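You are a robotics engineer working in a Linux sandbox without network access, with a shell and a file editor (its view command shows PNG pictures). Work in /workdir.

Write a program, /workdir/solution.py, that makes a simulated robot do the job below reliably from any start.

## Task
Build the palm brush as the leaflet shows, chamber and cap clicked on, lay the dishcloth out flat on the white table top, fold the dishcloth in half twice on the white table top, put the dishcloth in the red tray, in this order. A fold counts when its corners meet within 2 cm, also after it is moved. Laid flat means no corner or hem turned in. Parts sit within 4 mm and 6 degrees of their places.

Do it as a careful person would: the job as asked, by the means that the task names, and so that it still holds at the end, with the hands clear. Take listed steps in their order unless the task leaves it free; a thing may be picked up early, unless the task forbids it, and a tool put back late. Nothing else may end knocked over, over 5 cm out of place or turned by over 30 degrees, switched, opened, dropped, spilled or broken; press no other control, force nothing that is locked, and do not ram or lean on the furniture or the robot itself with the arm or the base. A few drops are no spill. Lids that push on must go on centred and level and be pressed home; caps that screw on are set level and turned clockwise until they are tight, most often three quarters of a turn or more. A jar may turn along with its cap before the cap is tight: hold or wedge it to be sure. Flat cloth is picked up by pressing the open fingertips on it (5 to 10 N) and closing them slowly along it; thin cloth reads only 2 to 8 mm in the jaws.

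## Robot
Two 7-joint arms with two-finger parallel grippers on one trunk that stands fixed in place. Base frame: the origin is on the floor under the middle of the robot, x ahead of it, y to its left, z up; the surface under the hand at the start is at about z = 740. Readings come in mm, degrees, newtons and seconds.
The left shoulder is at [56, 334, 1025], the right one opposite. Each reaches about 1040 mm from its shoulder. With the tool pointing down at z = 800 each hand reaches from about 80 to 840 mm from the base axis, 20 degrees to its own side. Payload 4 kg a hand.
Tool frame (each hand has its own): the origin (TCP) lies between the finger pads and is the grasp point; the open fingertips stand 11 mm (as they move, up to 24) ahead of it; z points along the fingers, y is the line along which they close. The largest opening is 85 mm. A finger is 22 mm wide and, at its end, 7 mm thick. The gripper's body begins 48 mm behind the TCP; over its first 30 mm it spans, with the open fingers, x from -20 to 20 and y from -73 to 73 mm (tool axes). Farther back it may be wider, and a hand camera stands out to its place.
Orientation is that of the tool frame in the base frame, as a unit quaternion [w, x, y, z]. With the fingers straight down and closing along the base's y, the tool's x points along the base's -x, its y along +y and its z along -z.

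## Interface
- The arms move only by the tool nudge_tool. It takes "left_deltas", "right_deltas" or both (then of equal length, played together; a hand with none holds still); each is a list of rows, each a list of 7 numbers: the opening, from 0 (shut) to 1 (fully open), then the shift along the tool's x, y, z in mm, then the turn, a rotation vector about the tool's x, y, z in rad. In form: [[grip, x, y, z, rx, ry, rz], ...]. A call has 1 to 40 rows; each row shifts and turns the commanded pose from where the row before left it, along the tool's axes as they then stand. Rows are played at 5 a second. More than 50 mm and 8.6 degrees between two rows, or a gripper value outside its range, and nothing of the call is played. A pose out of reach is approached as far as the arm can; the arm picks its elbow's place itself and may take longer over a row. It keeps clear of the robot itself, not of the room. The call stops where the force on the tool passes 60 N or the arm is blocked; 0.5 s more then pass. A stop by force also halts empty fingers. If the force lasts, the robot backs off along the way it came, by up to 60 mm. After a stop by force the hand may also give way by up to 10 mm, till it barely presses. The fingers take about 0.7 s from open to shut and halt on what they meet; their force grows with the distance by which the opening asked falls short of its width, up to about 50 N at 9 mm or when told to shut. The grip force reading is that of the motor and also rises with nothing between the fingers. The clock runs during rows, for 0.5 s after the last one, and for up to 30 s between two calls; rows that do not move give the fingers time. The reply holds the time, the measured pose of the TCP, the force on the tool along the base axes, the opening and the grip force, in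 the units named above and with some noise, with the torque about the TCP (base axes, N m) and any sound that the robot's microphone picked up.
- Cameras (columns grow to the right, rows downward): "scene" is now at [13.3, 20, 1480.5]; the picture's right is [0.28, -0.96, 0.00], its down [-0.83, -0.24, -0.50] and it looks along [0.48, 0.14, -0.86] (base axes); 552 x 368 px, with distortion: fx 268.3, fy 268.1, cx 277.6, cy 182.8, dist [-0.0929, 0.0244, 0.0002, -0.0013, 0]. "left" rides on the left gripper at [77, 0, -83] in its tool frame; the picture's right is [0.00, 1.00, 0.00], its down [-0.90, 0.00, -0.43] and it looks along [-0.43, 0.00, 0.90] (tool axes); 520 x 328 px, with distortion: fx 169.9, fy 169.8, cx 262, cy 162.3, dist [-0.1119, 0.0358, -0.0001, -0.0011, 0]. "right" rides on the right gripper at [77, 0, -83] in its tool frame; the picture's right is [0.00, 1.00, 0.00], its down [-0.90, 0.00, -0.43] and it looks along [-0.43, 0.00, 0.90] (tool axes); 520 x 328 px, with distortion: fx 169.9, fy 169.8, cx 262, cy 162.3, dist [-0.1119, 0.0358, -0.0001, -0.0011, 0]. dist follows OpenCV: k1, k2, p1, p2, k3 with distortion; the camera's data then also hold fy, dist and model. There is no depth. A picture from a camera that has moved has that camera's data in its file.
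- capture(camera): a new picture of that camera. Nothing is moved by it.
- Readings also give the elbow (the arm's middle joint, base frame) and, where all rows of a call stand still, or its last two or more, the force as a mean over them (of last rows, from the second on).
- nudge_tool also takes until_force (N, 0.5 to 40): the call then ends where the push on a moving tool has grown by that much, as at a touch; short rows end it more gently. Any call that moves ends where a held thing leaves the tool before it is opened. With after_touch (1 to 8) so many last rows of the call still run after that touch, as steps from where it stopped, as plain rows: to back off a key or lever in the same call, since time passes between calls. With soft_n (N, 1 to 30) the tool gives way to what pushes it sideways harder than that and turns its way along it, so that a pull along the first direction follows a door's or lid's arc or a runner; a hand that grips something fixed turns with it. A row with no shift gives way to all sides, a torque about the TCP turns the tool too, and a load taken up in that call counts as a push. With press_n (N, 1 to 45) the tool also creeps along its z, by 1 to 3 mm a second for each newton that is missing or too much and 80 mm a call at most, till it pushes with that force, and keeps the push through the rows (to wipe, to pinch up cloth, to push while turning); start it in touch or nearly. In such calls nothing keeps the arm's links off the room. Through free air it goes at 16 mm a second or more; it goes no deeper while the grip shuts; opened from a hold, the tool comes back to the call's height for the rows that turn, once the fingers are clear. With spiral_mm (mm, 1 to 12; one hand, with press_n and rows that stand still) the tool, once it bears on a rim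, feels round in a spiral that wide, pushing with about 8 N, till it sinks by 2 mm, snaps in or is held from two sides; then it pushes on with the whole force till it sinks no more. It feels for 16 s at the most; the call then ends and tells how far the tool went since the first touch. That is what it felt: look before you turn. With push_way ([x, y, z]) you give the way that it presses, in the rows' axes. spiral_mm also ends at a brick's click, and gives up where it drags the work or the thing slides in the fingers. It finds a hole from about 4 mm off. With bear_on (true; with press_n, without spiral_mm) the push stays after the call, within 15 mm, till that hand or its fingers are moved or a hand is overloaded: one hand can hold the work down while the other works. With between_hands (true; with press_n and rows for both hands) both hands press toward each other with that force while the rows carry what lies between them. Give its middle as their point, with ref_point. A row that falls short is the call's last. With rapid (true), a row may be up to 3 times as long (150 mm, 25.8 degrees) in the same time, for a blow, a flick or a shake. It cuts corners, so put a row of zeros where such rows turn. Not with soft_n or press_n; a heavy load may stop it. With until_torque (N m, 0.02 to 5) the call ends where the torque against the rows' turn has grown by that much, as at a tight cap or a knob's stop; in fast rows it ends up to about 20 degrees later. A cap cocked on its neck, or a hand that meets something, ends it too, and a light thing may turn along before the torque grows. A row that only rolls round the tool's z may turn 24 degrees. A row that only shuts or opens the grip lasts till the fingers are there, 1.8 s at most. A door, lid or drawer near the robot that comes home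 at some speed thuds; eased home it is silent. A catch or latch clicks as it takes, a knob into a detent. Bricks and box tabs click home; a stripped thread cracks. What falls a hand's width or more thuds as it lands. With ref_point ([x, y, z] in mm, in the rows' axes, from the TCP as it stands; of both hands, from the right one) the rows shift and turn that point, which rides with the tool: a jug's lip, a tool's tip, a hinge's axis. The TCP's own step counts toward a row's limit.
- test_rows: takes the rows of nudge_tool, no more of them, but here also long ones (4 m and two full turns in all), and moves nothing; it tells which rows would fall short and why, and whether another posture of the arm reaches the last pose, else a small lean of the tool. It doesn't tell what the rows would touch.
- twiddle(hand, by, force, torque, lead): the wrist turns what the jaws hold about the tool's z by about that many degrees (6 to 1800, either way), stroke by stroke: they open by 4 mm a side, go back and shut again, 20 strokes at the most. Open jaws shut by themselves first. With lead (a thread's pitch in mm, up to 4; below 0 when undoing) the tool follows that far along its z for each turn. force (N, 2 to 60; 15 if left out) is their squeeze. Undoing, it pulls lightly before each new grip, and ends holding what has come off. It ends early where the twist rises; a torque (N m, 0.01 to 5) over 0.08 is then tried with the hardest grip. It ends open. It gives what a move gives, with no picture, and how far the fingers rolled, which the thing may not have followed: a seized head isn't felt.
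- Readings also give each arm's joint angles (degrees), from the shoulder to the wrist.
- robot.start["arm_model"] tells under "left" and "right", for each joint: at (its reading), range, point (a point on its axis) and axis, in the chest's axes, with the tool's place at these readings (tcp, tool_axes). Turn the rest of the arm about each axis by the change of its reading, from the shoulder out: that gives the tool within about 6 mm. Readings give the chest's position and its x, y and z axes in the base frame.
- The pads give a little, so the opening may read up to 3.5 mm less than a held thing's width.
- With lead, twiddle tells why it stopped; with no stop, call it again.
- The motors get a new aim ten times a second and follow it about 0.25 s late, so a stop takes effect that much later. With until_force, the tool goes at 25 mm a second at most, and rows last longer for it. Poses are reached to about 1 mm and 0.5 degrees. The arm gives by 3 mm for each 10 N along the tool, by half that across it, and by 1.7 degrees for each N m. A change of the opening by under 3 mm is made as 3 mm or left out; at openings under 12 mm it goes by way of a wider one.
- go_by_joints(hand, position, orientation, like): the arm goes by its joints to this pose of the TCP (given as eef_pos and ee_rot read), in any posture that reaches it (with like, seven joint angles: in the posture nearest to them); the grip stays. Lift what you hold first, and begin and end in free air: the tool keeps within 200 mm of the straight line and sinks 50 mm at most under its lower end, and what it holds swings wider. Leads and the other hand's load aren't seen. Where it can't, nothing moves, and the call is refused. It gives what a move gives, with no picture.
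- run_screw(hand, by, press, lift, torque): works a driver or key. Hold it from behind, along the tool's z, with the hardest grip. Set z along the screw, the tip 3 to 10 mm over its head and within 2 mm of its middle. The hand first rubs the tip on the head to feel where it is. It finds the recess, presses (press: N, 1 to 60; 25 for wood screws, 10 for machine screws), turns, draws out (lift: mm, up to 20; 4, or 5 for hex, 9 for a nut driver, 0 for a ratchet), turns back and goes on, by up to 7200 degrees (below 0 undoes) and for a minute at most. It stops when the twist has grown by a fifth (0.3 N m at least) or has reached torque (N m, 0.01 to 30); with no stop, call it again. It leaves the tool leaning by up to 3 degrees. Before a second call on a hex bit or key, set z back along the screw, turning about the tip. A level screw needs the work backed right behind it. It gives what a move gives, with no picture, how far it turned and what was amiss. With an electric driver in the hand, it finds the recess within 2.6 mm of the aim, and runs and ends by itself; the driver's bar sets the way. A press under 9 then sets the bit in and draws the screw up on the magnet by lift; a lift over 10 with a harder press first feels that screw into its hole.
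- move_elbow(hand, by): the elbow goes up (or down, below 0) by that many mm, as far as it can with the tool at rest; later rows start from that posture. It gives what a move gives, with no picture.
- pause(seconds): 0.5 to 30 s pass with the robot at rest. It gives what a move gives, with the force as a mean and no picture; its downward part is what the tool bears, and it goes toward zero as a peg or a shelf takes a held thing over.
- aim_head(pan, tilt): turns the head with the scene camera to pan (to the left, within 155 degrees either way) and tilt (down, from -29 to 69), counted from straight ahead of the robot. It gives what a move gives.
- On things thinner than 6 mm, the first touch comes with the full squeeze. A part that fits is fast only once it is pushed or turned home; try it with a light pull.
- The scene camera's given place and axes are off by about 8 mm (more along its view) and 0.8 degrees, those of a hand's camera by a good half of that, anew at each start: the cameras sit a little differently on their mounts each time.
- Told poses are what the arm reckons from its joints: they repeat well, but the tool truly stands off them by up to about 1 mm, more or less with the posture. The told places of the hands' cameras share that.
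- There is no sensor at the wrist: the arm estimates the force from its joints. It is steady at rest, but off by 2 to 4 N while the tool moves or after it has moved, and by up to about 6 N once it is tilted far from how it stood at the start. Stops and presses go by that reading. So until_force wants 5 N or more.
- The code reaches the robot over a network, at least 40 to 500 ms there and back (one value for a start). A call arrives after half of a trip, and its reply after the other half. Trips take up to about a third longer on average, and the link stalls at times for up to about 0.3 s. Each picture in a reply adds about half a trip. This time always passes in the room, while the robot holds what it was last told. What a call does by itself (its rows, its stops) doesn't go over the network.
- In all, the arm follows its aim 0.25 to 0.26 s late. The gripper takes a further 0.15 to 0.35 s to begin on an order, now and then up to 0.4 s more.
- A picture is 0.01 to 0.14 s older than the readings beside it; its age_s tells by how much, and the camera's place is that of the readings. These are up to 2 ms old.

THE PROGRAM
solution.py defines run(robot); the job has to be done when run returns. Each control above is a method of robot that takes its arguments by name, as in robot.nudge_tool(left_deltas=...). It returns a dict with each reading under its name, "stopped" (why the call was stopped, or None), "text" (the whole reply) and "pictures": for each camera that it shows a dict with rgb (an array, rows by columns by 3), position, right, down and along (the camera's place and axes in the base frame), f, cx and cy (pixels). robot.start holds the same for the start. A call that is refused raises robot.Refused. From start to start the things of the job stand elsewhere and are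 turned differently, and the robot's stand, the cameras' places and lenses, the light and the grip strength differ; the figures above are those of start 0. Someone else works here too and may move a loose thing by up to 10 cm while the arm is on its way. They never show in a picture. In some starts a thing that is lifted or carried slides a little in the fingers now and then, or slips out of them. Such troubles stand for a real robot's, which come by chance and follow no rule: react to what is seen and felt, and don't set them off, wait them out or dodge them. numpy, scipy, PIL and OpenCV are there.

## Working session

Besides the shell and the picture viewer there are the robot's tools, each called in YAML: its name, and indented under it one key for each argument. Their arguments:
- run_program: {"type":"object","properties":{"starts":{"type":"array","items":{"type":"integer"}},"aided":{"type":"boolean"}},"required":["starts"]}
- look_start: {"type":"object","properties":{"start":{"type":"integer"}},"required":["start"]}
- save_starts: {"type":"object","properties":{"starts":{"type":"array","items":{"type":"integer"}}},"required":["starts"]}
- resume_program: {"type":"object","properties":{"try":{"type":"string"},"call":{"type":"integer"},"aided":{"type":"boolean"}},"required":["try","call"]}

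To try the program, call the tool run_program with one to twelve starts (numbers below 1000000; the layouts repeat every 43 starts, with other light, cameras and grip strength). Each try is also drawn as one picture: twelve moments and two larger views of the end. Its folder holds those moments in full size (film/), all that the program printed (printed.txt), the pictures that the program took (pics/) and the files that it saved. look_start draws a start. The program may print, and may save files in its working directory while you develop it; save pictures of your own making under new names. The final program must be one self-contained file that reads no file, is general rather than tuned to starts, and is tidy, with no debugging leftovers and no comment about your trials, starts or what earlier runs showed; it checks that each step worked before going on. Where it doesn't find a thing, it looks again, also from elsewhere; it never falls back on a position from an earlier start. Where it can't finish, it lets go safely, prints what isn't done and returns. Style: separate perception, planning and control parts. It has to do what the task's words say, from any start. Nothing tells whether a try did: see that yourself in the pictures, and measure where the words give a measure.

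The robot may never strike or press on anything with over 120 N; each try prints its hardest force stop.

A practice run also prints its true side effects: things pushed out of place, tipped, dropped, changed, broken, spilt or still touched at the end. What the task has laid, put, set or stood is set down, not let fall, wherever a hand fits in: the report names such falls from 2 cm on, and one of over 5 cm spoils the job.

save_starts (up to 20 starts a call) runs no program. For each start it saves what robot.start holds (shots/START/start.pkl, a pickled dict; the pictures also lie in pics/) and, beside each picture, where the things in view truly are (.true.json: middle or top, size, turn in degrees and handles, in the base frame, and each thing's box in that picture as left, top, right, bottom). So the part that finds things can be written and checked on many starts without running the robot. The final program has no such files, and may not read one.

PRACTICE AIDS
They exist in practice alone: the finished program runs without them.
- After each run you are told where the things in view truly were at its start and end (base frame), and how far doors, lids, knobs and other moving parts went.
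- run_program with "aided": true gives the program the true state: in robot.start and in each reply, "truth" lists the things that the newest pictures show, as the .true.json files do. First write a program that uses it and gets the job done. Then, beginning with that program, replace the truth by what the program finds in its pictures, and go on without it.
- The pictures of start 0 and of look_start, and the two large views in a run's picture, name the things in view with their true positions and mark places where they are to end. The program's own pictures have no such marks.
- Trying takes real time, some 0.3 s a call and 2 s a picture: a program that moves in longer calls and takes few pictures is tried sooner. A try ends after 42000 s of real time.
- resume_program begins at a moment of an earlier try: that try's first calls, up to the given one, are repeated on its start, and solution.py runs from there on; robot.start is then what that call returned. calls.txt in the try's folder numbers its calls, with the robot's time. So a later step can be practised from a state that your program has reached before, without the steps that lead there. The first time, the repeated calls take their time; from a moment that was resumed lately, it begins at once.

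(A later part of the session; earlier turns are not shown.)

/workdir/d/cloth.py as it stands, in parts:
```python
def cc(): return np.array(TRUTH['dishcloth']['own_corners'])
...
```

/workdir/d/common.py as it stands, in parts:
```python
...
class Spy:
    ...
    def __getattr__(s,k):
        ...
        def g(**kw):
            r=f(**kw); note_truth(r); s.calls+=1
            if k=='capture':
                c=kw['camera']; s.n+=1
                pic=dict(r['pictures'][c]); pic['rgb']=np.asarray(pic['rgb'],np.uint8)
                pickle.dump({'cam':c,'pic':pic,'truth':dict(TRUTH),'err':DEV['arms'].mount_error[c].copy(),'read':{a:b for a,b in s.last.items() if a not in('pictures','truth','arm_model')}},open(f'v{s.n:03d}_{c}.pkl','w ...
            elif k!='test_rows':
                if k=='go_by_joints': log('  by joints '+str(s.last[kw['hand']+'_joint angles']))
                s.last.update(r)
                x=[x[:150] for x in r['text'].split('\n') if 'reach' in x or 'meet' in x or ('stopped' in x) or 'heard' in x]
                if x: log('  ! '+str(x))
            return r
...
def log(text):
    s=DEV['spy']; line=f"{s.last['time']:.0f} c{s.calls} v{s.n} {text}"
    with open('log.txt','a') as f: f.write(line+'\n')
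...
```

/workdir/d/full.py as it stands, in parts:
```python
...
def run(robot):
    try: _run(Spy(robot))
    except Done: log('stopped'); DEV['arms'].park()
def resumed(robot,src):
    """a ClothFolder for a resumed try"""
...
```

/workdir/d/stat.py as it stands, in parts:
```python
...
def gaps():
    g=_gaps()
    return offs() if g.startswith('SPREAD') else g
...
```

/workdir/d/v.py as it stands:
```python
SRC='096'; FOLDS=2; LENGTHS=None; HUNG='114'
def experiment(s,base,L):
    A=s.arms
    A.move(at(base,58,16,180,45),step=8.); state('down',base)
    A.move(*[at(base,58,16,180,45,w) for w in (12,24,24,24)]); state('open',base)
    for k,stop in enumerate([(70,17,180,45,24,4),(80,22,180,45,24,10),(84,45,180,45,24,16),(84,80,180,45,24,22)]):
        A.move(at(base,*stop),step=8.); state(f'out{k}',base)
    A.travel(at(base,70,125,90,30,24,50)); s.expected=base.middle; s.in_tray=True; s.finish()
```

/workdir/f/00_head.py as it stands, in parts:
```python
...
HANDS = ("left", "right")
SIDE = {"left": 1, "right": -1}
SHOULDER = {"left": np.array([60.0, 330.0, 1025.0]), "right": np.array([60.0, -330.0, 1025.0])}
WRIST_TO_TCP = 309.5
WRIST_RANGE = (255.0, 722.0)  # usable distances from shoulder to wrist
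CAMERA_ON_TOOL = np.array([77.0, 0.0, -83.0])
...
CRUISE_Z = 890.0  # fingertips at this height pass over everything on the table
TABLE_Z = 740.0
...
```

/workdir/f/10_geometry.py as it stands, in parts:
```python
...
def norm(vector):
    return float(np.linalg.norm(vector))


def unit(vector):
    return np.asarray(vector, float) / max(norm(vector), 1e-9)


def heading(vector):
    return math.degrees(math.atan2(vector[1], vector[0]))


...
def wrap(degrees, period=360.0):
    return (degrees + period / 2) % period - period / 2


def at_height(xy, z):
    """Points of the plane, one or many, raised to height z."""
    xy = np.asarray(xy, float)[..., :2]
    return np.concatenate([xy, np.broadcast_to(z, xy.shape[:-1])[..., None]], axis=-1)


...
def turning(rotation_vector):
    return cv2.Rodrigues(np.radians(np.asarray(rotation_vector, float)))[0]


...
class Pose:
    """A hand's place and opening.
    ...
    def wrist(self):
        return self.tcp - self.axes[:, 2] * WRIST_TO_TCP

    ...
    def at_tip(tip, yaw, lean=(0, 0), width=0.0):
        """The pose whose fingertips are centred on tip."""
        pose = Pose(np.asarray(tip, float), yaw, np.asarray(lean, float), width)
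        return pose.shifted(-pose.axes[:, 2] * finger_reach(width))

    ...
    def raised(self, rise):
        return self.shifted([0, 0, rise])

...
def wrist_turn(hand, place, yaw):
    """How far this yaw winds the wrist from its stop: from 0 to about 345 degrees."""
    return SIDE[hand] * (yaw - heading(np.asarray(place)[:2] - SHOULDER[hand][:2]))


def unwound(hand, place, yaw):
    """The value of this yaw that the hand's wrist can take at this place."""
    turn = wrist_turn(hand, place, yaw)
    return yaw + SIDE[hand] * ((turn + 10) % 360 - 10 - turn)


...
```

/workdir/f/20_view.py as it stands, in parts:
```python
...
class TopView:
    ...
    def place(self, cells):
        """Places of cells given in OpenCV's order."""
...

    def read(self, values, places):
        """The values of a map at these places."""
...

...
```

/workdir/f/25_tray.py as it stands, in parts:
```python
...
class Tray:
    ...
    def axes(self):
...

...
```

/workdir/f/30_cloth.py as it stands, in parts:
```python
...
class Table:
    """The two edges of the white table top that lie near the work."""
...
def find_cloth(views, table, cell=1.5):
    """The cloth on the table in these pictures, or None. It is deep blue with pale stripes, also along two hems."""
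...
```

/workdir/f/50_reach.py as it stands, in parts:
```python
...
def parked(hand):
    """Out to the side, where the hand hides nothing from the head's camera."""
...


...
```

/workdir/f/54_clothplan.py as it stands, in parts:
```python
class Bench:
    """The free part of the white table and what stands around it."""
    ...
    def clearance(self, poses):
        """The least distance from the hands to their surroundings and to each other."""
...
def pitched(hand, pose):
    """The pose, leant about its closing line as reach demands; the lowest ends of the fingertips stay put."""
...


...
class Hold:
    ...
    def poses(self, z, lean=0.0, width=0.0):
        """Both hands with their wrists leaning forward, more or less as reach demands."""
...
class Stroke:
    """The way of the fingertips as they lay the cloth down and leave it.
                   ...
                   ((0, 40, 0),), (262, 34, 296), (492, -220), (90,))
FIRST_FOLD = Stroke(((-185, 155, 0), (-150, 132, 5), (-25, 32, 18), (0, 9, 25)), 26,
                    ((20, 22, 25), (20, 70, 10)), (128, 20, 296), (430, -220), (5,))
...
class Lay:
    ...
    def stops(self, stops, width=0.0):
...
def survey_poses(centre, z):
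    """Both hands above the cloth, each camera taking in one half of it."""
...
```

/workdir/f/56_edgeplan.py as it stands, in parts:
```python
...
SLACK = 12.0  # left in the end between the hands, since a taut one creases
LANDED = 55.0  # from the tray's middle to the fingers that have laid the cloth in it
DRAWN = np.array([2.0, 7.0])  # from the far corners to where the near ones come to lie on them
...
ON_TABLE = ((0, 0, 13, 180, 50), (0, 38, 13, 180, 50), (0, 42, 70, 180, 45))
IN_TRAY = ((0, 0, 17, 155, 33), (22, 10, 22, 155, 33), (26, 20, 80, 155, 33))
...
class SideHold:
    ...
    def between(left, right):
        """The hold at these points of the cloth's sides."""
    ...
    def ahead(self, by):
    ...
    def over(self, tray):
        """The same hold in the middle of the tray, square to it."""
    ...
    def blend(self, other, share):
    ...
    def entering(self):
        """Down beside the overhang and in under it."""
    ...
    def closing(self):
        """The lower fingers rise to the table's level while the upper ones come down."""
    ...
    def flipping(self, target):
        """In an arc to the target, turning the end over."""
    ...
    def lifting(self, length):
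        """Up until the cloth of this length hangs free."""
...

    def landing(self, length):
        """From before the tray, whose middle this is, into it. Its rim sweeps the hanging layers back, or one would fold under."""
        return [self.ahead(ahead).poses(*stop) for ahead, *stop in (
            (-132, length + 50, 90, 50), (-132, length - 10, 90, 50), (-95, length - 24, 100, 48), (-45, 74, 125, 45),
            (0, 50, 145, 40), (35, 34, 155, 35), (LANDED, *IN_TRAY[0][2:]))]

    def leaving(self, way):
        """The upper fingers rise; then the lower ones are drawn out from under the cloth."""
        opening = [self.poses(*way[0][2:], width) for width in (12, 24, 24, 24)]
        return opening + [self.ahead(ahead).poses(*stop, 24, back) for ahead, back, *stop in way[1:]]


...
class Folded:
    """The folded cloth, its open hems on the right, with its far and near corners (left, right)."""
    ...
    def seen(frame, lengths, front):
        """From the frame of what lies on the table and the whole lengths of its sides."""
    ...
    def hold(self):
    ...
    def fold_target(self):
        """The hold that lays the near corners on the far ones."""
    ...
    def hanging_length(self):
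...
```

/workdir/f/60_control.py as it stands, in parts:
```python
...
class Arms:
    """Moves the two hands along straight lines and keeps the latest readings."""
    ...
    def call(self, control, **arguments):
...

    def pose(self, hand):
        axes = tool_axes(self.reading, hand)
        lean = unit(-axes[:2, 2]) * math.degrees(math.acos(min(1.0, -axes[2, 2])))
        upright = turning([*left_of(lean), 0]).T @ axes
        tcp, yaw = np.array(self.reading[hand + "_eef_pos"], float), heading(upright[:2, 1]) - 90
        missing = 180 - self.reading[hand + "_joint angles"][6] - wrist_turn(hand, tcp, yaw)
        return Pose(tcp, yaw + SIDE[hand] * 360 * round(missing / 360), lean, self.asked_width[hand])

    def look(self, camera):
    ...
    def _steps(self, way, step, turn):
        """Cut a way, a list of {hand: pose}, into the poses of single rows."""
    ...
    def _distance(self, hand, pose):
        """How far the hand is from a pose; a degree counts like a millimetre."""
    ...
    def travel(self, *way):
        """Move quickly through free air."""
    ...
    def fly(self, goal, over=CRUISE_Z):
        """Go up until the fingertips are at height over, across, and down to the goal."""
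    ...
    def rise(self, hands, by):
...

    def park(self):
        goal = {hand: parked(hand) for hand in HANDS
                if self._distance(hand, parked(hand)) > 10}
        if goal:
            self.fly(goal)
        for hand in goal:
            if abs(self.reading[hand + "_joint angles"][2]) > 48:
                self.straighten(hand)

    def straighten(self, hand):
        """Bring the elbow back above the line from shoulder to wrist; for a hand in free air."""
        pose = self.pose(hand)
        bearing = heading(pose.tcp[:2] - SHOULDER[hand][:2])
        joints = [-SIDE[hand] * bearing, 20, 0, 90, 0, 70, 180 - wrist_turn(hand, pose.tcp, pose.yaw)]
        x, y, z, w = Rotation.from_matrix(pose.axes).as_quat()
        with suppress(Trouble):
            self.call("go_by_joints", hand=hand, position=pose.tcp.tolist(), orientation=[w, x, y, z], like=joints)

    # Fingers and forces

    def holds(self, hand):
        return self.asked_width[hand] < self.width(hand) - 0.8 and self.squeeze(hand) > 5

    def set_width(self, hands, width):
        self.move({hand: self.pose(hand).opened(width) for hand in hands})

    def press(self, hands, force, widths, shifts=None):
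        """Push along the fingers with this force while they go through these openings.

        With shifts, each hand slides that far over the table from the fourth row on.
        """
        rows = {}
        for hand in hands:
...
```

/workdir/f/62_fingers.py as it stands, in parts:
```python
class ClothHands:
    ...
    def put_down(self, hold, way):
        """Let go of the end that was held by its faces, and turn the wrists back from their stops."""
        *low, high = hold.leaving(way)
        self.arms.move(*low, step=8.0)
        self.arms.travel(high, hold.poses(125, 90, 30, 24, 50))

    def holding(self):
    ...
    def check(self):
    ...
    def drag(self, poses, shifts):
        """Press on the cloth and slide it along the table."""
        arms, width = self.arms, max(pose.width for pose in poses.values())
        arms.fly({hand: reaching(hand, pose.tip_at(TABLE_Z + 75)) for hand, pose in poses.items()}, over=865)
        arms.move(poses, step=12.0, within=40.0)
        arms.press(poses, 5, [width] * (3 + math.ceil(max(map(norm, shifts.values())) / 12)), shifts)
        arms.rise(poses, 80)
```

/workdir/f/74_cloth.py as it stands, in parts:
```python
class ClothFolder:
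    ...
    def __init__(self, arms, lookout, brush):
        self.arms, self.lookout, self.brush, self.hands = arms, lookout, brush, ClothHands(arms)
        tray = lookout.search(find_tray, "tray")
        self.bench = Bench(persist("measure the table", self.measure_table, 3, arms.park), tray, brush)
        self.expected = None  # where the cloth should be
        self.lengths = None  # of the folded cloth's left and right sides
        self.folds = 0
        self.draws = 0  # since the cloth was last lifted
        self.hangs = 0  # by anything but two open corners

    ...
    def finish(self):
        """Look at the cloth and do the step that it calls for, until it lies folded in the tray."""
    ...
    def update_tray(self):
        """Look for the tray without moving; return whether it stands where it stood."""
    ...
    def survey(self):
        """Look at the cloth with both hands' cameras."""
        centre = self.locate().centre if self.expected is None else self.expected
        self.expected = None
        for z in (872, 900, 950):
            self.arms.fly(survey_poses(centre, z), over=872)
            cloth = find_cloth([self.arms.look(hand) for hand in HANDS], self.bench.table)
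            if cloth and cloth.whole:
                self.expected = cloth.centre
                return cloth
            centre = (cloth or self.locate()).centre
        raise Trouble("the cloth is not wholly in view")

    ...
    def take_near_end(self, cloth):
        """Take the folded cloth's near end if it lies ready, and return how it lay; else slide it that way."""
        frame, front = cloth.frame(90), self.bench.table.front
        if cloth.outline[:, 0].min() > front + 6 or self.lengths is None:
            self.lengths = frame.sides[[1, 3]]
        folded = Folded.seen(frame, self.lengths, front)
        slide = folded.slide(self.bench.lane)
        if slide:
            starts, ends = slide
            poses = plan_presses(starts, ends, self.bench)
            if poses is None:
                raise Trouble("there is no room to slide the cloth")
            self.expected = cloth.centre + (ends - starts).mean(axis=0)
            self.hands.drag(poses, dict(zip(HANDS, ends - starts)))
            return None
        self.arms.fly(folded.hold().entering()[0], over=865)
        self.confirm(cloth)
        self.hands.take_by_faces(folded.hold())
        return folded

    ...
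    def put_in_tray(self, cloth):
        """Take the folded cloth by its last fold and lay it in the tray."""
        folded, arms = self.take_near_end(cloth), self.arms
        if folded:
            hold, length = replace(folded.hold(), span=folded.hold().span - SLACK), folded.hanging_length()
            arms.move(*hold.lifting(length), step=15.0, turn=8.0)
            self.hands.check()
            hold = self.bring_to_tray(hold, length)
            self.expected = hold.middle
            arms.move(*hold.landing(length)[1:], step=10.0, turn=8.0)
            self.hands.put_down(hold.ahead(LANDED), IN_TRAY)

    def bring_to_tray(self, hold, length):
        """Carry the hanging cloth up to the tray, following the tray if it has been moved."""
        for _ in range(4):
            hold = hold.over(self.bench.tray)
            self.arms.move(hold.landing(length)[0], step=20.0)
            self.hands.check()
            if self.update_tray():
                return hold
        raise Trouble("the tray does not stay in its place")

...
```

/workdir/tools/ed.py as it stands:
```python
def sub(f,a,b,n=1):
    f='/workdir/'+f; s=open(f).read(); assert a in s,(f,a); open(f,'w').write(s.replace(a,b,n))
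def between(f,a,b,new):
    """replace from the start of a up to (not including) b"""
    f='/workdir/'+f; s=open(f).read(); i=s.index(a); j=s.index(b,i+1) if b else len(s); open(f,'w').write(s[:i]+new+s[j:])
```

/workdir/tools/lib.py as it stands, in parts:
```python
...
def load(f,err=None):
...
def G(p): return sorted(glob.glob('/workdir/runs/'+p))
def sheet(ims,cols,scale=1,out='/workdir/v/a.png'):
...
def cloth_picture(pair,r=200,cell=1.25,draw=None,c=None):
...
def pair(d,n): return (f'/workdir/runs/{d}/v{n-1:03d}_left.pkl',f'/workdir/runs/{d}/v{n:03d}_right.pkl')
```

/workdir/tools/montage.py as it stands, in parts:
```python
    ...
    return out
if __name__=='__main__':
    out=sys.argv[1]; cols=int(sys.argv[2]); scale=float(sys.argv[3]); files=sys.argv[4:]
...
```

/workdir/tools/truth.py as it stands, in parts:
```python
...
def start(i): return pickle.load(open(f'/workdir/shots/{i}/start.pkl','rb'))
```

```bash
cd /workdir && cat > tools/kin.py <<'E'
exec(open('/workdir/tools/lib.py').read())
_M=pickle.load(open('/workdir/shots/0/start.pkl','rb'))['arm_model']
LIM=np.array(_M['left']['range'])
def fk(h,q):
    m=_M[h]; R=np.eye(3); t=np.zeros(3); P=[];A=[]
    for k in range(7):
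        a=np.array(m['axis'][k]); p=np.array(m['point'][k]); P.append(R@p+t); A.append(R@a)
        r=turning(a*(q[k]-m['at'][k])); t=R@(p-r@p)+t; R=R@r
    x=R@np.array(m['tcp'])+t; P=np.array(P); A=np.array(A)
    return x+[0,0,1025],R@np.array(m['tool_axes']).T,np.vstack([np.cross(A,x-P).T/1000,A.T]),P+[0,0,1025]
def ik(h,q,pose,W=np.ones(7),lam=0.02,rest=None,k=0.,it=6,wr=1.):
    q=np.array(q,float)
    for i in range(it):
        x,R,J,_=fk(h,q); e=np.r_[(pose.tcp-x)/1000,wr*Rotation.from_matrix(pose.axes@R.T).as_rotvec()]; J=J*np.r_[1,1,1,wr,wr,wr][:,None]
        JW=J*W; Pi=JW.T@np.linalg.inv(JW@J.T+lam**2*np.eye(6)); dq=np.degrees(Pi@e)
        if rest is not None and i==0: dq+=(np.eye(7)-Pi@J)@(k*(rest-q))
        q=np.clip(q+dq,LIM[:,0],LIM[:,1])
    return q,norm(pose.tcp-fk(h,q)[0])+np.degrees(Rotation.from_matrix(pose.axes@fk(h,q)[1].T).magnitude())
class Sim(Arms):
    def __init__(s,q,**kw): s.q={h:np.array(q[h],float) for h in HANDS}; s.kw=kw; s.now={}; s.worst=0; s.margin={h:np.full(7,999.) for h in HANDS}; s.asked_width={h:0 for h in HANDS}
    def pose(s,h): return s.now[h]
    def move(s,*way,step=30.,turn=6.,**o):
        for st in s._steps(way,step,turn)[1:]:
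            for h,p in st.items():
                s.q[h],e=ik(h,s.q[h],p,**s.kw); s.now[h]=p; s.worst=max(s.worst,e)
                s.margin[h]=np.minimum(s.margin[h],np.minimum(s.q[h]-LIM[:,0],LIM[:,1]-s.q[h]))
def pose_of(read):
    a=Arms.__new__(Arms); a.reading=read; a.asked_width={h:read[h+'_grip_width'] for h in HANDS}; return {h:a.pose(h) for h in HANDS}
def rd(p): return pickle.load(open(G(p)[0],'rb'))['read']
def J(r): return {h:np.array(r[h+'_joint angles']) for h in HANDS}
E
cat > /tmp/t.py <<'E'
exec(open('/workdir/tools/kin.py').read())
cases=[(24,58,60),(29,50,52),(8,57,59),(40,66,68)]
def go(s,a,b,**kw):
    A,B=rd(f'117_start{s}/v{a:03d}*'),rd(f'117_start{s}/v{b:03d}*'); S=Sim(J(A),**kw); S.now=pose_of(A)
    tip={h:fk(h,J(B)[h]) for h in HANDS}; P=pose_of(B)
    P={h:replace(p,yaw=SIDE[h]*180+wrap(p.yaw-180)) for h,p in P.items()}
    S.now={h:replace(p,yaw=SIDE[h]*90.) for h,p in S.now.items()}
    S.fly(P,over=865); return S,J(A),J(B)
for c in cases:
    S,a,b=go(*c); print(c[0],'from',a['left'].round(),'\n  sim',S.q['left'].round(),S.q['right'].round(),'\n  true',b['left'].round(),b['right'].round())
E
python /tmp/t.py
```

```text
24 from [ 44.  37. -12.  83.   8.  61.  32.] 
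  sim [ 14.  61. -62. 130. -33. -32.  -5.] [-79.  48. -43. 138.  -5.  34.  43.] 
  true [ 14.  60. -61. 130. -32. -32.  -6.] [-79.  48. -44. 138.  -5.  34.  43.]
29 from [ 51.  39. -14.  80.  10.  62.  23.] 
  sim [ 31.  54. -51. 127. -25. -32. -26.] [-70.  39. -11. 138. -21.  45.  80.] 
  true [ 31.  54. -51. 127. -25. -32. -26.] [-70.  39. -11. 138. -21.  45.  79.]
8 from [  30.   75. -100.   88. -105. -101.  149.] 
  sim [ 20.  94. -94. 127. -51. -72.  29.] [-35.  43.  36. 140. -41.  62. 113.] 
  true [ 20.  94. -95. 128. -51. -73.  29.] [-34.  43.  37. 140. -42.  62. 113.]
40 from [ 45.  41. -38.  85.  26.  63.   2.] 
  sim [ 45.  45. -30. 126.  -0. -27. -60.] [-29.  47.  47. 138. -42.  68. 118.] 
  true [ 45.  45. -30. 126.  -0. -27. -60.] [-27.  48.  50. 138. -43.  70. 120.]
```

```bash
cd /workdir; cat >> tools/kin.py <<'E'
import json,functools
@functools.cache
def layout(k):
    T={}
    for f in glob.glob(f'/workdir/shots/{k}/**/*.true.json',recursive=True):
        t=json.load(open(f)); T.update({x['name']:x for x in (t['things'] if isinstance(t,dict) else t)})
    if not all(n in T for n in ('red tray','drip dish','white table top')): return None
    tb=T['white table top']['top']; r=T['red tray']
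    return Bench(Table(tb[0]-400,tb[1]-698),Tray(np.array(r['centre'][:2]),r['yaw']),np.array(T['drip dish']['centre'][:2]))
def nominal(h,p,j3=0):
    b=heading(p.wrist[:2]-SHOULDER[h][:2]); q=np.array([-SIDE[h]*b*SIDE[h]*(1 if h=='left' else 1)*1.,30,0,90,0,60,180-wrist_turn(h,p.tcp,p.yaw)]); q[0]=-b*SIDE[h]
    q[2]=j3; return ik(h,q,p,W=np.array([1,1,0,1,1,1,1.]),it=40)[0]
def start(P):
    S=Sim({h:nominal(h,P[h]) for h in HANDS}); S.now=dict(P); return S
def qs(S): return ' '.join(str([int(x) for x in S.q[h]]).replace(' ','') for h in HANDS)
def ready(B,L):
    y=B.lane; f=B.table.front
    return Folded(np.array([[f-24+L,y+74],[f-24+L,y-74.]]),np.array([[f-24,y+74],[f-24,y-74.]]),f)
E
cat > /tmp/t.py <<'E'
exec(open('/workdir/tools/kin.py').read())
for k in (24,27):
    B=layout(k); F=ready(B,300); print(k,B.table,B.lane)
    S=start(survey_poses(F.far.mean(0)-[140,0],872)); print('survey',qs(S))
    h=F.hold(); S.fly(h.entering()[0],over=865); print('above',qs(S)); S.move(*h.entering()[1:],*h.closing(),step=15); print('grip',qs(S))
    t=F.fold_target()
    for i,s in enumerate(h.flipping(t)):
        S.move(s,step=15,turn=8)
        if i in (2,3,5): print(' flip',i,qs(S),round(S.worst))
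    S.move(*t.leaving(ON_TABLE)); print('left',qs(S)); S.travel(t.poses(125,90,30,24,50)); print('up',qs(S),round(S.worst))
    S.fly(survey_poses(t.ahead(-60).middle,872),over=872); print('survey',qs(S),round(S.worst))
print(sorted({(layout(k).table.front,layout(k).lane) for k in range(43) if layout(k)}))
E
python /tmp/t.py
```

```text
24 Table(front=260.0, right=-548.0) -238.0
survey [51,38,0,79,0,61,38] [-9,16,0,118,0,44,99]
above [12,66,-68,128,-41,-37,6] [-40,38,11,138,-43,52,93]
grip [10,86,-64,129,-18,-46,5] [-45,56,6,134,-49,48,105]
 flip 2 [-6,88,-91,114,-66,-37,-30] [-18,43,26,117,-52,84,-7] 0
 flip 3 [-7,95,-93,101,-80,-40,-50] [-8,52,32,105,-62,88,-56] 0
 flip 5 [-4,101,-93,84,-89,-43,-74] [-2,64,36,92,-71,89,-106] 0
left [-6,92,-96,87,-95,-51,-77] [-1,55,41,92,-65,91,-111]
up [1,83,-101,77,-99,-72,9] [0,41,34,93,-49,77,-37] 0
survey [19,79,-104,65,-93,-107,175] [-2,24,6,106,-3,49,100] 8
27 Table(front=210.0, right=-548.0) -298.0
survey [59,41,0,74,0,64,30] [-21,12,0,124,0,42,111]
above [29,58,-57,123,-35,-34,-12] [-50,39,17,134,-31,56,97]
grip [27,78,-56,124,-14,-49,-15] [-55,56,12,130,-36,52,105]
 flip 2 [4,82,-84,113,-53,-36,-51] [-23,45,35,116,-45,90,2] 0
 flip 3 [2,91,-88,101,-69,-37,-68] [-12,55,42,107,-57,95,-45] 0
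 flip 5 [2,99,-90,86,-80,-40,-89] [-5,67,46,96,-70,97,-95] 0
left [1,90,-94,89,-88,-49,-90] [-4,58,52,95,-64,99,-100]
up [9,81,-97,78,-97,-69,1] [-1,42,45,97,-50,82,-24] 0
survey [27,77,-100,62,-96,-104,175] [-4,20,16,113,-7,47,115] 3
[(210.0, -378.0), (210.0, -368.0), (210.0, -348.0), (210.0, -338.0), (210.0, -318.0), (210.0, -298.0), (210.0, -288.0), (210.0, -278.0), (260.0, -388.0), (260.0, -378.0), (260.0, -318.0), (260.0, -258.0), (260.0, -248.0), (260.0, -238.0), (310.0, -278.0), (310.0, -228.0), (310.0, -218.0)]
```

```bash
cd /workdir && cat > tools/armcheck.py <<'E'
exec(open('/workdir/tools/kin.py').read())
def mg(S):
    m={h:S.margin[h] for h in HANDS}; o=' '.join(f"{h[0]}{k+1}:{m[h][k]:.0f}" for h in HANDS for k in range(7) if m[h][k]<(2 if k==3 else 8))
    return o+(f" ERR{S.worst:.0f}" if S.worst>2 else '')
def miss(S): return max(abs(180-S.q[h][6]-S.q[h][4]-wrist_turn(h,S.now[h].tcp,S.now[h].yaw)) for h in HANDS)
def begin(F,j3):
    P=survey_poses((F.far.mean(0)+F.near.mean(0))/2+[12,0],872); S=Sim({h:nominal(h,P[h],j) for h,j in zip(HANDS,j3)}); S.now=dict(P)
    h=F.hold(); S.fly(h.entering()[0],over=865); S.move(*h.entering()[1:],*h.closing(),step=15); return S,h
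def fold(B,j3):
    F=ready(B,300); S,h=begin(F,j3); t=F.fold_target(); S.move(*h.flipping(t),step=15,turn=8); m=miss(S); S.move(*t.leaving(ON_TABLE)); return S,m
def carry(B,j3):
    F=ready(B,148); S,h=begin(F,j3); h=replace(h,span=h.span-SLACK); L=F.hanging_length(); S.move(*h.lifting(L),step=15,turn=8)
    t=h.over(B.tray); S.move(*h.ahead(80).carrying(t,L),step=20); m=miss(S); S.move(*t.landing(L)[1:],step=12,turn=8); m=max(m,miss(S))
    cl=min(B.clearance(p) for p in t.landing(L)+t.ahead(LANDED).leaving(IN_TRAY)); lean=max(abs(p.lean@t.forward) for s in t.landing(L) for p in s.values())
    S.move(*t.ahead(LANDED).leaving(IN_TRAY)); S.note=f' cl{cl:.0f}'*(cl<6)+f' ln{lean:.0f}'*(lean>25); return S,m
if __name__=='__main__':
    from multiprocessing import Pool
    def one(k):
        B=layout(k)
        if B is None: return ''
        o=''
        for j3 in eval(sys.argv[1]):
            for f in (fold,carry):
                S,m=f(B,j3); z=min(fk(h,S.q[h])[3][3,2] for h in HANDS); t=mg(S)+(f' miss{m:.0f}' if m>120 else '')+(f' elb{z:.0f}' if z<930 else '')+getattr(S,'note','')
                if t: o+=f' {f.__name__[0]}{j3}[{t.strip()}]'.replace(', ',',')
        return f'{k}:{o}\n' if o else ''
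    print(''.join(Pool(8).map(one,range(43))))
E
python - <<'E'
import sys; sys.path.insert(0,'/workdir/tools')
from ed import *
f='/workdir/f/56_edgeplan.py'
between(f,'    def landing(self, length):','    def leaving(self, way):','''    def carrying(self, target, length):
        """With the cloth hanging, to where its landing at the target begins."""
        start = target.ahead(SWEEP_START)
        return [self.blend(start, share).poses(length + 50, 90, 50) for share in np.linspace(0, 1, 9)[1:]]

    def landing(self, length):
        """Into the tray whose middle this is. Its rim sweeps the hanging layers back, or the lowest would fold under."""
        return [self.ahead(ahead).poses(*stop) for ahead, *stop in (
            (SWEEP_START, length - 10, 90, 50), (-95, length - 24, 100, 48), (-45, 74, 125, 45),
            (0, 50, 145, 40), (35, 34, 155, 35), (LANDED, *IN_TRAY[0][2:]))]

''')
sub(f,"LANDED = 55.0  # from the tray's middle to the fingers that have laid the cloth in it","SWEEP_START, LANDED = -132.0, 55.0  # from the tray's middle to the fingers, before and after they lay the cloth in it")
E
sed -i 's/t.landing(L)\[1:\]/t.landing(L)/' tools/armcheck.py; nproc; time OMP_NUM_THREADS=1 python tools/armcheck.py "[(0,0)]"
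```

```text
2Traceback (most recent call last):
  File "<stdin>", line 4, in <module>
  File "/workdir/tools/ed.py", line 5, in between
    f='/workdir/'+f; s=open(f).read(); i=s.index(a); j=s.index(b,i+1) if b else len(s); open(f,'w').write(s[:i]+new+s[j:])
                       ~~~~^^^
FileNotFoundError: [Errno 2] No such file or directory: '/workdir//workdir/f/56_edgeplan.py'
multiprocessing.pool.RemoteTraceback: 
"""
Traceback (most recent call last):
  File "/workdir/tools/armcheck.py", line 24, in one
    S,m=f(B,j3); z=min(fk(h,S.q[h])[3][3,2] for h in HANDS); t=mg(S)+(f' miss{m:.0f}' if m>120 else '')+(f' elb{z:.0f}' if z<930 else '')+getattr(S,'note','')
        ~^^^^^^
  File "/workdir/tools/armcheck.py", line 13, in carry
    t=h.over(B.tray); S.move(*h.ahead(80).carrying(t,L),step=20); m=miss(S); S.move(*t.landing(L),step=12,turn=8); m=max(m,miss(S))
                              ^^^^^^^^^^^^^^^^^^^^
AttributeError: 'SideHold' object has no attribute 'carrying'
"""

The above exception was the direct cause of the following exception:

Traceback (most recent call last):
  File "/workdir/tools/armcheck.py", line 27, in <module>
    print(''.join(Pool(8).map(one,range(43))))
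                  ~~~~~~~~~~~^^^^^^^^^^^^^^^
AttributeError: 'SideHold' object has no attribute 'carrying'

real	0m9.699s
user	0m17.433s
sys	0m0.268s
```

```bash
cd /workdir && python - <<'E'
import sys; sys.path.insert(0,'/workdir/tools')
from ed import *
f='f/56_edgeplan.py'
between(f,'    def landing(self, length):','    def leaving(self, way):','''    def carrying(self, target, length):
        """With the cloth hanging, to where its landing at the target begins."""
        start = target.ahead(SWEEP_START)
        return [self.blend(start, share).poses(length + 50, 90, 50) for share in np.linspace(0, 1, 9)[1:]]

    def landing(self, length):
        """Into the tray whose middle this is. Its rim sweeps the hanging layers back, or the lowest would fold under."""
        return [self.ahead(ahead).poses(*stop) for ahead, *stop in (
            (SWEEP_START, length - 10, 90, 50), (-95, length - 24, 100, 48), (-45, 74, 125, 45),
            (0, 50, 145, 40), (35, 34, 155, 35), (LANDED, *IN_TRAY[0][2:]))]

''')
sub(f,"LANDED = 55.0  # from the tray's middle to the fingers that have laid the cloth in it","SWEEP_START, LANDED = -132.0, 55.0  # from the tray's middle to the fingers, before and after they lay the cloth in it")
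E
sed -i 's/Pool(8)/Pool(2)/' tools/armcheck.py; time OMP_NUM_THREADS=1 python tools/armcheck.py "[(0,0)]" 2>&1 | tail -45
```

```text
multiprocessing.pool.RemoteTraceback: 
"""
Traceback (most recent call last):
  File "/workdir/tools/armcheck.py", line 24, in one
    S,m=f(B,j3); z=min(fk(h,S.q[h])[3][3,2] for h in HANDS); t=mg(S)+(f' miss{m:.0f}' if m>120 else '')+(f' elb{z:.0f}' if z<930 else '')+getattr(S,'note','')
        ~^^^^^^
  File "/workdir/tools/armcheck.py", line 15, in carry
    S.move(*t.ahead(LANDED).leaving(IN_TRAY)); S.note=f' cl{cl:.0f}'*(cl<6)+f' ln{lean:.0f}'*(lean>25); return S,m
                                                                            ~~~~~~~~~~~~~~~~^^~~~~~~~~
TypeError: can't multiply sequence by non-int of type 'numpy.bool'
"""

The above exception was the direct cause of the following exception:

Traceback (most recent call last):
  File "/workdir/tools/armcheck.py", line 27, in <module>
    print(''.join(Pool(2).map(one,range(43))))
                  ~~~~~~~~~~~^^^^^^^^^^^^^^^
TypeError: can't multiply sequence by non-int of type 'numpy.bool'
real	0m4.159s
user	0m7.530s
sys	0m0.075s
```

```bash
cd /workdir && sed -i 's/\*(cl<6)/*bool(cl<6)/; s/\*(lean>25)/*bool(lean>25)/' tools/armcheck.py; time OMP_NUM_THREADS=1 python tools/armcheck.py "[(0,0)]" 2>&1 | tail -45 | tr '\n' ' '
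```

```text
0: c(0,0)[r4:2] 1: c(0,0)[r4:1] 3: c(0,0)[r4:1 ln29] 4: c(0,0)[r4:1] 5: c(0,0)[r4:1] 7: c(0,0)[r4:1] 8: c(0,0)[r4:1] 9: c(0,0)[r4:2] 10: c(0,0)[r4:1] 11: c(0,0)[r4:1] 12: c(0,0)[r4:1 ln28] 14: c(0,0)[r4:1] 15: c(0,0)[r4:1] 16: c(0,0)[r4:1] 18: c(0,0)[r4:1] 19: c(0,0)[r4:1] 21: c(0,0)[ln26] 22: c(0,0)[r4:1] 23: c(0,0)[r4:1] 24: c(0,0)[r4:2] 25: c(0,0)[r4:1 ln26] 26: c(0,0)[r4:1] 27: c(0,0)[ln28] 28: c(0,0)[r4:1] 29: c(0,0)[r4:1] 30: c(0,0)[r4:1] 31: c(0,0)[r4:1] 33: c(0,0)[r4:1] 34: c(0,0)[ln29] 35: c(0,0)[r4:1] 36: c(0,0)[r4:1] 37: c(0,0)[r4:2] 38: c(0,0)[r4:1] 40: c(0,0)[r4:1 ln26] 41: c(0,0)[r4:1] 42: c(0,0)[r4:1]  
real	0m19.816s
user	0m35.500s
sys	0m0.081s
```

```bash
cd /workdir && sed -i 's/WRIST_RANGE = (255.0, 722.0)/WRIST_RANGE = (264.0, 722.0)/' f/00_head.py; time OMP_NUM_THREADS=1 python tools/armcheck.py "[(0,0),(-35,-35),(35,35)]" 2>&1 | sed -E 's/ ln[0-9]+//g; s/\[ln[0-9]+\]/[]/g; s/ [cf]\([-0-9,]+\)\[\]//g' | grep '\[' | cut -c1-110 | head -24
```

```text
0: f(35,35)[r6:7]
1: f(-35,-35)[l7:7] f(35,35)[r6:0] c(35,35)[r4:2 r6:4]
3: f(35,35)[r6:0] c(35,35)[r6:6]
4: f(35,35)[r6:0] c(35,35)[r4:2 r6:1]
5: f(35,35)[r6:0] c(35,35)[r6:7]
7: f(-35,-35)[l7:6] f(35,35)[r6:0 ERR2] c(35,35)[r4:2 r6:0]
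8: f(35,35)[r6:0] c(35,35)[r4:2 r6:0]
9: f(35,35)[r6:7]
10: f(35,35)[r6:0] c(35,35)[r4:2 r6:1]
11: f(-35,-35)[l7:1] f(35,35)[l7:7 r6:0 ERR3] c(35,35)[r6:0]
12: f(35,35)[r6:0] c(35,35)[r4:2 r6:5]
13: f(-35,-35)[l7:7] f(35,35)[r6:6] c(35,35)[r6:7]
14: f(35,35)[r6:0] c(35,35)[r4:2 r6:0]
15: f(35,35)[r6:0] c(35,35)[r4:2 r6:2]
16: f(35,35)[r6:0] c(35,35)[r6:6]
18: f(35,35)[r6:0] c(35,35)[r6:2]
19: f(35,35)[r6:0] c(35,35)[r4:2 r6:5]
21: f(35,35)[r6:0] c(35,35)[r6:8]
22: f(-35,-35)[l7:3] f(35,35)[r6:0 ERR3] c(35,35)[r6:0]
23: f(-35,-35)[l7:0] f(35,35)[l7:4 r6:0 ERR2] c(35,35)[r4:2 r6:0 ERR4]
24: f(35,35)[r6:7]
25: f(35,35)[r6:0] c(35,35)[r4:2 r6:3]
26: f(-35,-35)[l7:0 ERR3] f(35,35)[l7:2 r6:0 ERR2] c(35,35)[r6:0 ERR5]
27: f(35,35)[r6:0] c(35,35)[r6:7]
real	0m50.298s
user	1m29.957s
sys	0m0.131s
```

```bash
cd /workdir && cat > /tmp/t.py <<'E'
exec(open('/workdir/tools/lib.py').read())
ims=[]
for s,idx in ((40,(0,1,3)),(29,(0,)),(5,(0,1)),(27,(0,)),(21,(0,))):
    d=f'117_start{s}'; seen=[int(l.split()[2][1:]) for l in open(f'/workdir/runs/{d}/log.txt') if ' SEEN' in l and 'fold_again' in l]
    ims+=[cloth_picture(pair(d,seen[i]),180,1.2,outline_draw) for i in idx]
sheet(ims,4)
E
python /tmp/t.py; grep -h "fold_again\|fold_once" runs/117_start{29,5,27,40}/log.txt | awk '/fold_once/{n=0} n++<2' | cut -d' ' -f4- | cut -c1-130
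```

```text
SEEN 0.98 top 10 sides [291,295,288,290] z [1,1,1,3] | a0.97 [292,292,290,288] [3,2,8,0] fold_once
SEEN 0.51 top 17 gaps [-2,-29,1] [2,-1,1] | a0.48 [144,302,144,294] [2,9,3,5] fold_again
SEEN 0.98 top 13 sides [286,294,290,283] z [1,1,13,7] | a0.97 [292,292,291,291] [7,0,9,1] fold_once
SEEN 0.5 top 21 gaps [0,-24,20] [4,-3,13] | a0.49 [139,301,143,304] [0,7,0,1] fold_again
SEEN 0.98 top 14 sides [288,288,271,287] z [9,2,14,2] | a0.98 [293,292,294,288] [5,2,9,7] fold_once
SEEN 0.51 top 16 gaps [-2,-3,1] [1,-1,15] | a0.49 [142,298,144,298] [5,7,1,8] fold_again
SEEN 0.98 top 13 sides [289,292,290,284] z [1,1,6,1] | a0.97 [294,290,288,293] [3,8,7,1] fold_once
SEEN 0.51 top 12 gaps [-13,-2,3] [5,2,-1] | a0.49 [140,299,144,295] [2,7,3,3] fold_again
```

View /workdir/v/a.png

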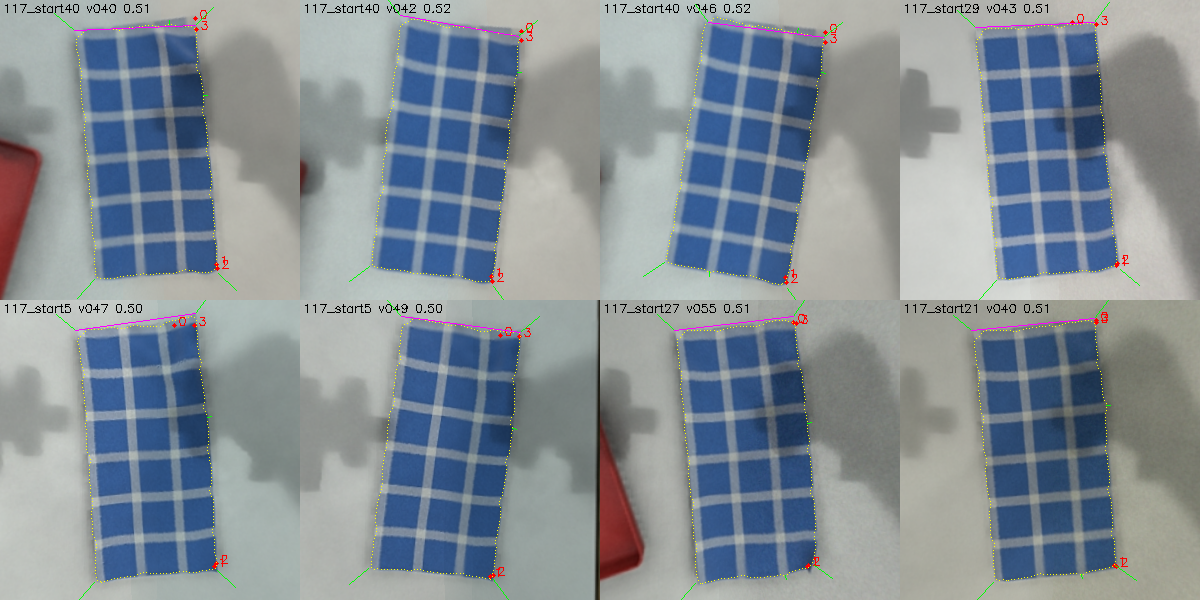

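```bash
cd /workdir && python - <<'E'
import sys; sys.path.insert(0,'/workdir/tools')
from ed import *
f='f/60_control.py'
sub(f,'''        missing = 180 - self.reading[hand + "_joint angles"][6] - wrist_turn(hand, tcp, yaw)
''','''        missing = 180 - self.joints(hand)[[4, 6]].sum() - wrist_turn(hand, tcp, yaw)
''')
sub(f,'''    def pose(self, hand):''','''    def joints(self, hand):
        return np.array(self.reading[hand + "_joint angles"], float)

    def pose(self, hand):''')
between(f,'    def park(self):','    # Fingers and forces','''    def park(self):
        """Take the empty hands out to the sides, in their usual postures."""
        for hand in HANDS:
            if self.wound(hand):
                self.unwind(hand)
        goal = {hand: parked(hand) for hand in HANDS if self._distance(hand, parked(hand)) > 10}
        if goal:
            self.fly(goal)
        self.raise_elbows(40)

    def wound(self, hand):
        """Whether the wrist has passed over to its other bend, or is near an end of its turn."""
        return self.joints(hand)[5] < 0 or abs(self.joints(hand)[4]) > 100

    def unwind(self, hand):
        """Go up, then by the joints to the parking place."""
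        with suppress(Trouble):
            self.rise([hand], max(CRUISE_Z + 50 - self.pose(hand).tip[2], 0))
        goal = parked(hand)
        joints = [-SIDE[hand] * heading(goal.tcp[:2] - SHOULDER[hand][:2]), 20, 0, 90, 0, 70,
                  180 - wrist_turn(hand, goal.tcp, goal.yaw)]
        x, y, z, w = Rotation.from_matrix(goal.axes).as_quat()
        self.call("go_by_joints", hand=hand, position=goal.tcp.tolist(), orientation=[w, x, y, z], like=joints)

    def raise_elbows(self, beyond):
        """Bring the elbows that have swung aside by more than this back above the line from shoulder to wrist."""
        for hand in HANDS:
            if abs(self.joints(hand)[2]) > beyond:
                with suppress(Trouble):
                    self.call("move_elbow", hand=hand, by=300)

''')
f='f/62_fingers.py'
sub(f,'''        """Let go of the end that was held by its faces, and turn the wrists back from their stops."""''','''        """Let go of the end that was held by its faces, and take the hands away."""''')
sub(f,'''        self.arms.travel(high, hold.poses(125, 90, 30, 24, 50))
''','''        self.arms.travel(high, hold.poses(200, 135, way[-1][-1], 24, 50))
        self.arms.park()
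''')
sub(f,'''        arms.press(poses, 5, [width]''','''        arms.press(poses, 8, [width]''')
f='f/74_cloth.py'
sub(f,'''        self.expected = None
        for z in''','''        self.expected = None
        if any(map(self.arms.wound, HANDS)):
            self.arms.park()
        for z in''')
sub(f,'''            cloth = find_cloth([self.arms.look(hand) for hand in HANDS], self.bench.table)
            if cloth and cloth.whole:''','''            self.arms.raise_elbows(25)
            cloth = find_cloth([self.arms.look(hand) for hand in HANDS], self.bench.table)
            if cloth and cloth.whole:''')
sub(f,'''        self.arms.fly(folded.hold().entering()[0], over=865)''','''        self.arms.raise_elbows(10)
        self.arms.fly(folded.hold().entering()[0], over=865)''')
sub(f,'''            hold = self.bring_to_tray(hold, length)
''','''            hold = self.bring_to_tray(hold.ahead(80), length)
''')
sub(f,"arms.move(*hold.landing(length)[1:], step=10.0, turn=8.0)","arms.move(*hold.landing(length), step=10.0, turn=8.0)")
sub(f,'''            hold = hold.over(self.bench.tray)
            self.arms.move(hold.landing(length)[0], step=20.0)
            self.hands.check()
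            if self.update_tray():
                return hold
''','''            target = hold.over(self.bench.tray)
            self.arms.move(*hold.carrying(target, length), step=20.0)
            self.hands.check()
            if self.update_tray():
                return target
            hold = target.ahead(SWEEP_START)
''')
f='f/54_clothplan.py'
sub(f,"FIRST_FOLD = Stroke(((-185, 155, 0), (-150, 132, 5), (-25, 32, 18), (0, 9, 25)), 26,","FIRST_FOLD = Stroke(((-270, 160, 0), (-155, 122, 5), (-25, 32, 18), (0, 9, 25)), 26,")
f='d/common.py'
sub(f,"""                if k=='go_by_joints': log('  by joints '+str(s.last[kw['hand']+'_joint angles']))
                s.last.update(r)
""","""                j=lambda:[round(x) for x in s.last[kw['hand']+'_joint angles']]
                if k in('go_by_joints','move_elbow'): a=j()
                s.last.update(r)
                if k in('go_by_joints','move_elbow'): log(f"  by joints {k[0]} {kw['hand'][0]} {a}>{j()}".replace(', ',','))
""")
sub('d/full.py',"except Done: log('stopped'); DEV['arms'].park()","except Done: log('stopped')")
E
cat > d/ir.py <<'E'
def zs(): DEV['arms'].look('right'); return (cc()[:,2]-740).round().astype(int).tolist()
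def iron(F,k,inset,force,w=50):
    A=F.arms; c=cc()[:,:2]; out=unit(c[k]-c.mean(0)); tip=c.mean(0)+out*np.sort(np.linalg.norm(c-c.mean(0),axis=1))[-1]
    h='left' if c[k,1]>c[:,1].mean() else 'right'; o=[x for x in HANDS if x!=h][0]
    m=tip-out*inset; yaws=[unwound(h,m,heading(out)+d) for d in (90,-90)]; yaw=min(yaws,key=lambda y:abs(wrist_turn(h,m,y)-170))
    p=pitched(h,Pose.at_tip(at_height(m,TABLE_Z+8),yaw))
    A.fly({h:p.raised(40)},over=865); A.move({h:p},step=12.,within=25.)
    A.press([h],force,[0,0,0,0,*np.linspace(8,w,10)],{h:out*w/2}); A.rise([h],50); A.set_width([h],0)
    log(f"  iron c{k} in{inset} f{force}: z {zs()} {gaps().split(' z')[0]}")
def run(robot):
    F=resumed(robot,SRC); F.folds=FOLDS; F.survey(); z=zs(); log(f"z {z}")
    for k in np.argsort(z)[::-1][:2]:
        iron(F,k,36,8); iron(F,k,36,20)
    try: F.finish()
    except Done: log('stopped')
E
echo "SRC='117'; FOLDS=0" > d/v.py; ./mk cloth full stat v ir
```

```text
(no output)
```

resume_program:
  try: "117_start5"
  call: 178
  aided: true

```text
start 5: the program ran to its end; ended at 585 s after 135 calls; force stops 0; side effects: none; picture: runs/118_start5/film.png
truly, at the start (base frame, mm): drip dish middle [553.0, 116.0, 756.0], turned -101.0 degrees; drain grid middle [591.0, 211.0, 748.0], turned -179.0 degrees; bristle head middle [672.0, 175.0, 758.0], turned -65.0 degrees; soap chamber middle [583.0, 7.0, 759.0], turned 68.0 degrees; push cap middle [537.0, 334.0, 750.0], turned -26.0 degrees; dishcloth middle [536.0, -182.0, 761.0], its own corners [[492.0, -155.0, 741.0], [514.0, -251.0, 744.0], [612.0, -216.0, 741.0], [598.0, -61.0, 754.0]], 26% lying open; white table top top [610.0, 250.0, 740.0], turned 90.0 degrees; set tray top [354.0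, 182.0, 744.0], turned -86.0 degrees; sandal soap middle [455.0, 415.0, 749.0], turned -81.0 degrees; rose soap middle [370.0, 415.0, 749.0], turned -95.0 degrees; sampler box right back ear middle [511.0, 514.0, 741.0], turned to 0.0 degrees (shut 90.0, open 0.0); sampler box right side middle [422.0, 514.0, 741.0], turned to -0.0 degrees (shut 90.0, open 0.0); sampler box right lid wing middle [598.0, 525.0, 741.0], turned to 0.0 degrees (shut 90.0, open 0.0); sampler box right front ear middle [332.0, 514.0, 741.0], turned to -0.0 degrees (shut 90.0, open 0.0); sampler box back wall middle [512.0, 620.0, 741.0], turned to -0.0 degrees (shut 90.0, open 0.0); red tray middle [354.0, 182.0, 754.0], turned -86.0 degrees
truly, at the end (base frame, mm): drip dish middle [554.0, 116.0, 756.0], turned -100.0 degrees; drain grid middle [554.0, 116.0, 756.0], turned -175.0 degrees; bristle head middle [553.0, 115.0, 782.0], turned 26.0 degrees; soap chamber middle [553.0, 115.0, 812.0], turned 78.0 degrees; push cap middle [553.0, 115.0, 835.0], turned -49.0 degrees; dishcloth middle [357.0, 184.0, 748.0], its own corners [[282.0, 123.0, 750.0], [288.0, 115.0, 745.0], [285.0, 113.0, 748.0], [278.0, 126.0, 750.0]], 26% lying open; white table top top [610.0, 250.0, 740.0], turned 90.0 degrees; set tray top [354.0, 182.0, 744.0], turned -86.0 degrees; rose soap middle [370.0, 415.0, 749.0], turned -95.0 degrees; sandal soap middle [455.0, 415.0, 749.0], turned -81.0 degrees; red tray middle [354.0, 182.0, 754.0], turned -86.0 degrees; sampler box right front ear middle [332.0, 514.0, 741.0], turned to -0.0 degrees (shut 90.0, open 0.0); sampler box right side middle [422.0, 514.0, 741.0], turned to -0.0 degrees (shut 90.0, open 0.0); sampler box right back ear middle [511.0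, 514.0, 741.0], turned to 0.0 degrees (shut 90.0, open 0.0); sampler box front wall middle [333.0, 620.0, 741.0], turned to -0.0 degrees (shut 90.0, open 0.0); sampler box wall top middle [305.0, 620.0, 741.0], turned to -0.0 degrees (shut 90.0, open 0.0)
truly, parts that move: sampler box right back ear turns from 90 (shut) to 0 (open) degrees: 0 at the start, 0 to 0 on the way, 0 at the end; sampler box right side turns from 90 (shut) to 0 (open) degrees: -0 at the start, -0 to -0 on the way, -0 at the end; sampler box right lid wing turns from 90 (shut) to 0 (open) degrees: 0 at the start, 0 to 0 on the way, 0 at the end; sampler box right front ear turns from 90 (shut) to 0 (open) degrees: -0 at the start, -0 to -0 on the way, -0 at the end; sampler box back wall turns from 90 (shut) to 0 (open) degrees: -0 at the start, -0 to -0 on the way, -0 at the end; sampler box front wall turns from 90 (shut) to 0 (open) degrees: -0 at the start, -0 to -0 on the way, -0 at the end; sampler box wall top turns from 90 (shut) to 0 (open) degrees: -0 at the start, -0 to -0 on the way, -0 at the end; sampler box inner wall turns from 90 (shut) to 0 (open) degrees: -0 at the start, -0 to -0 on the way, -0 at the end
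```

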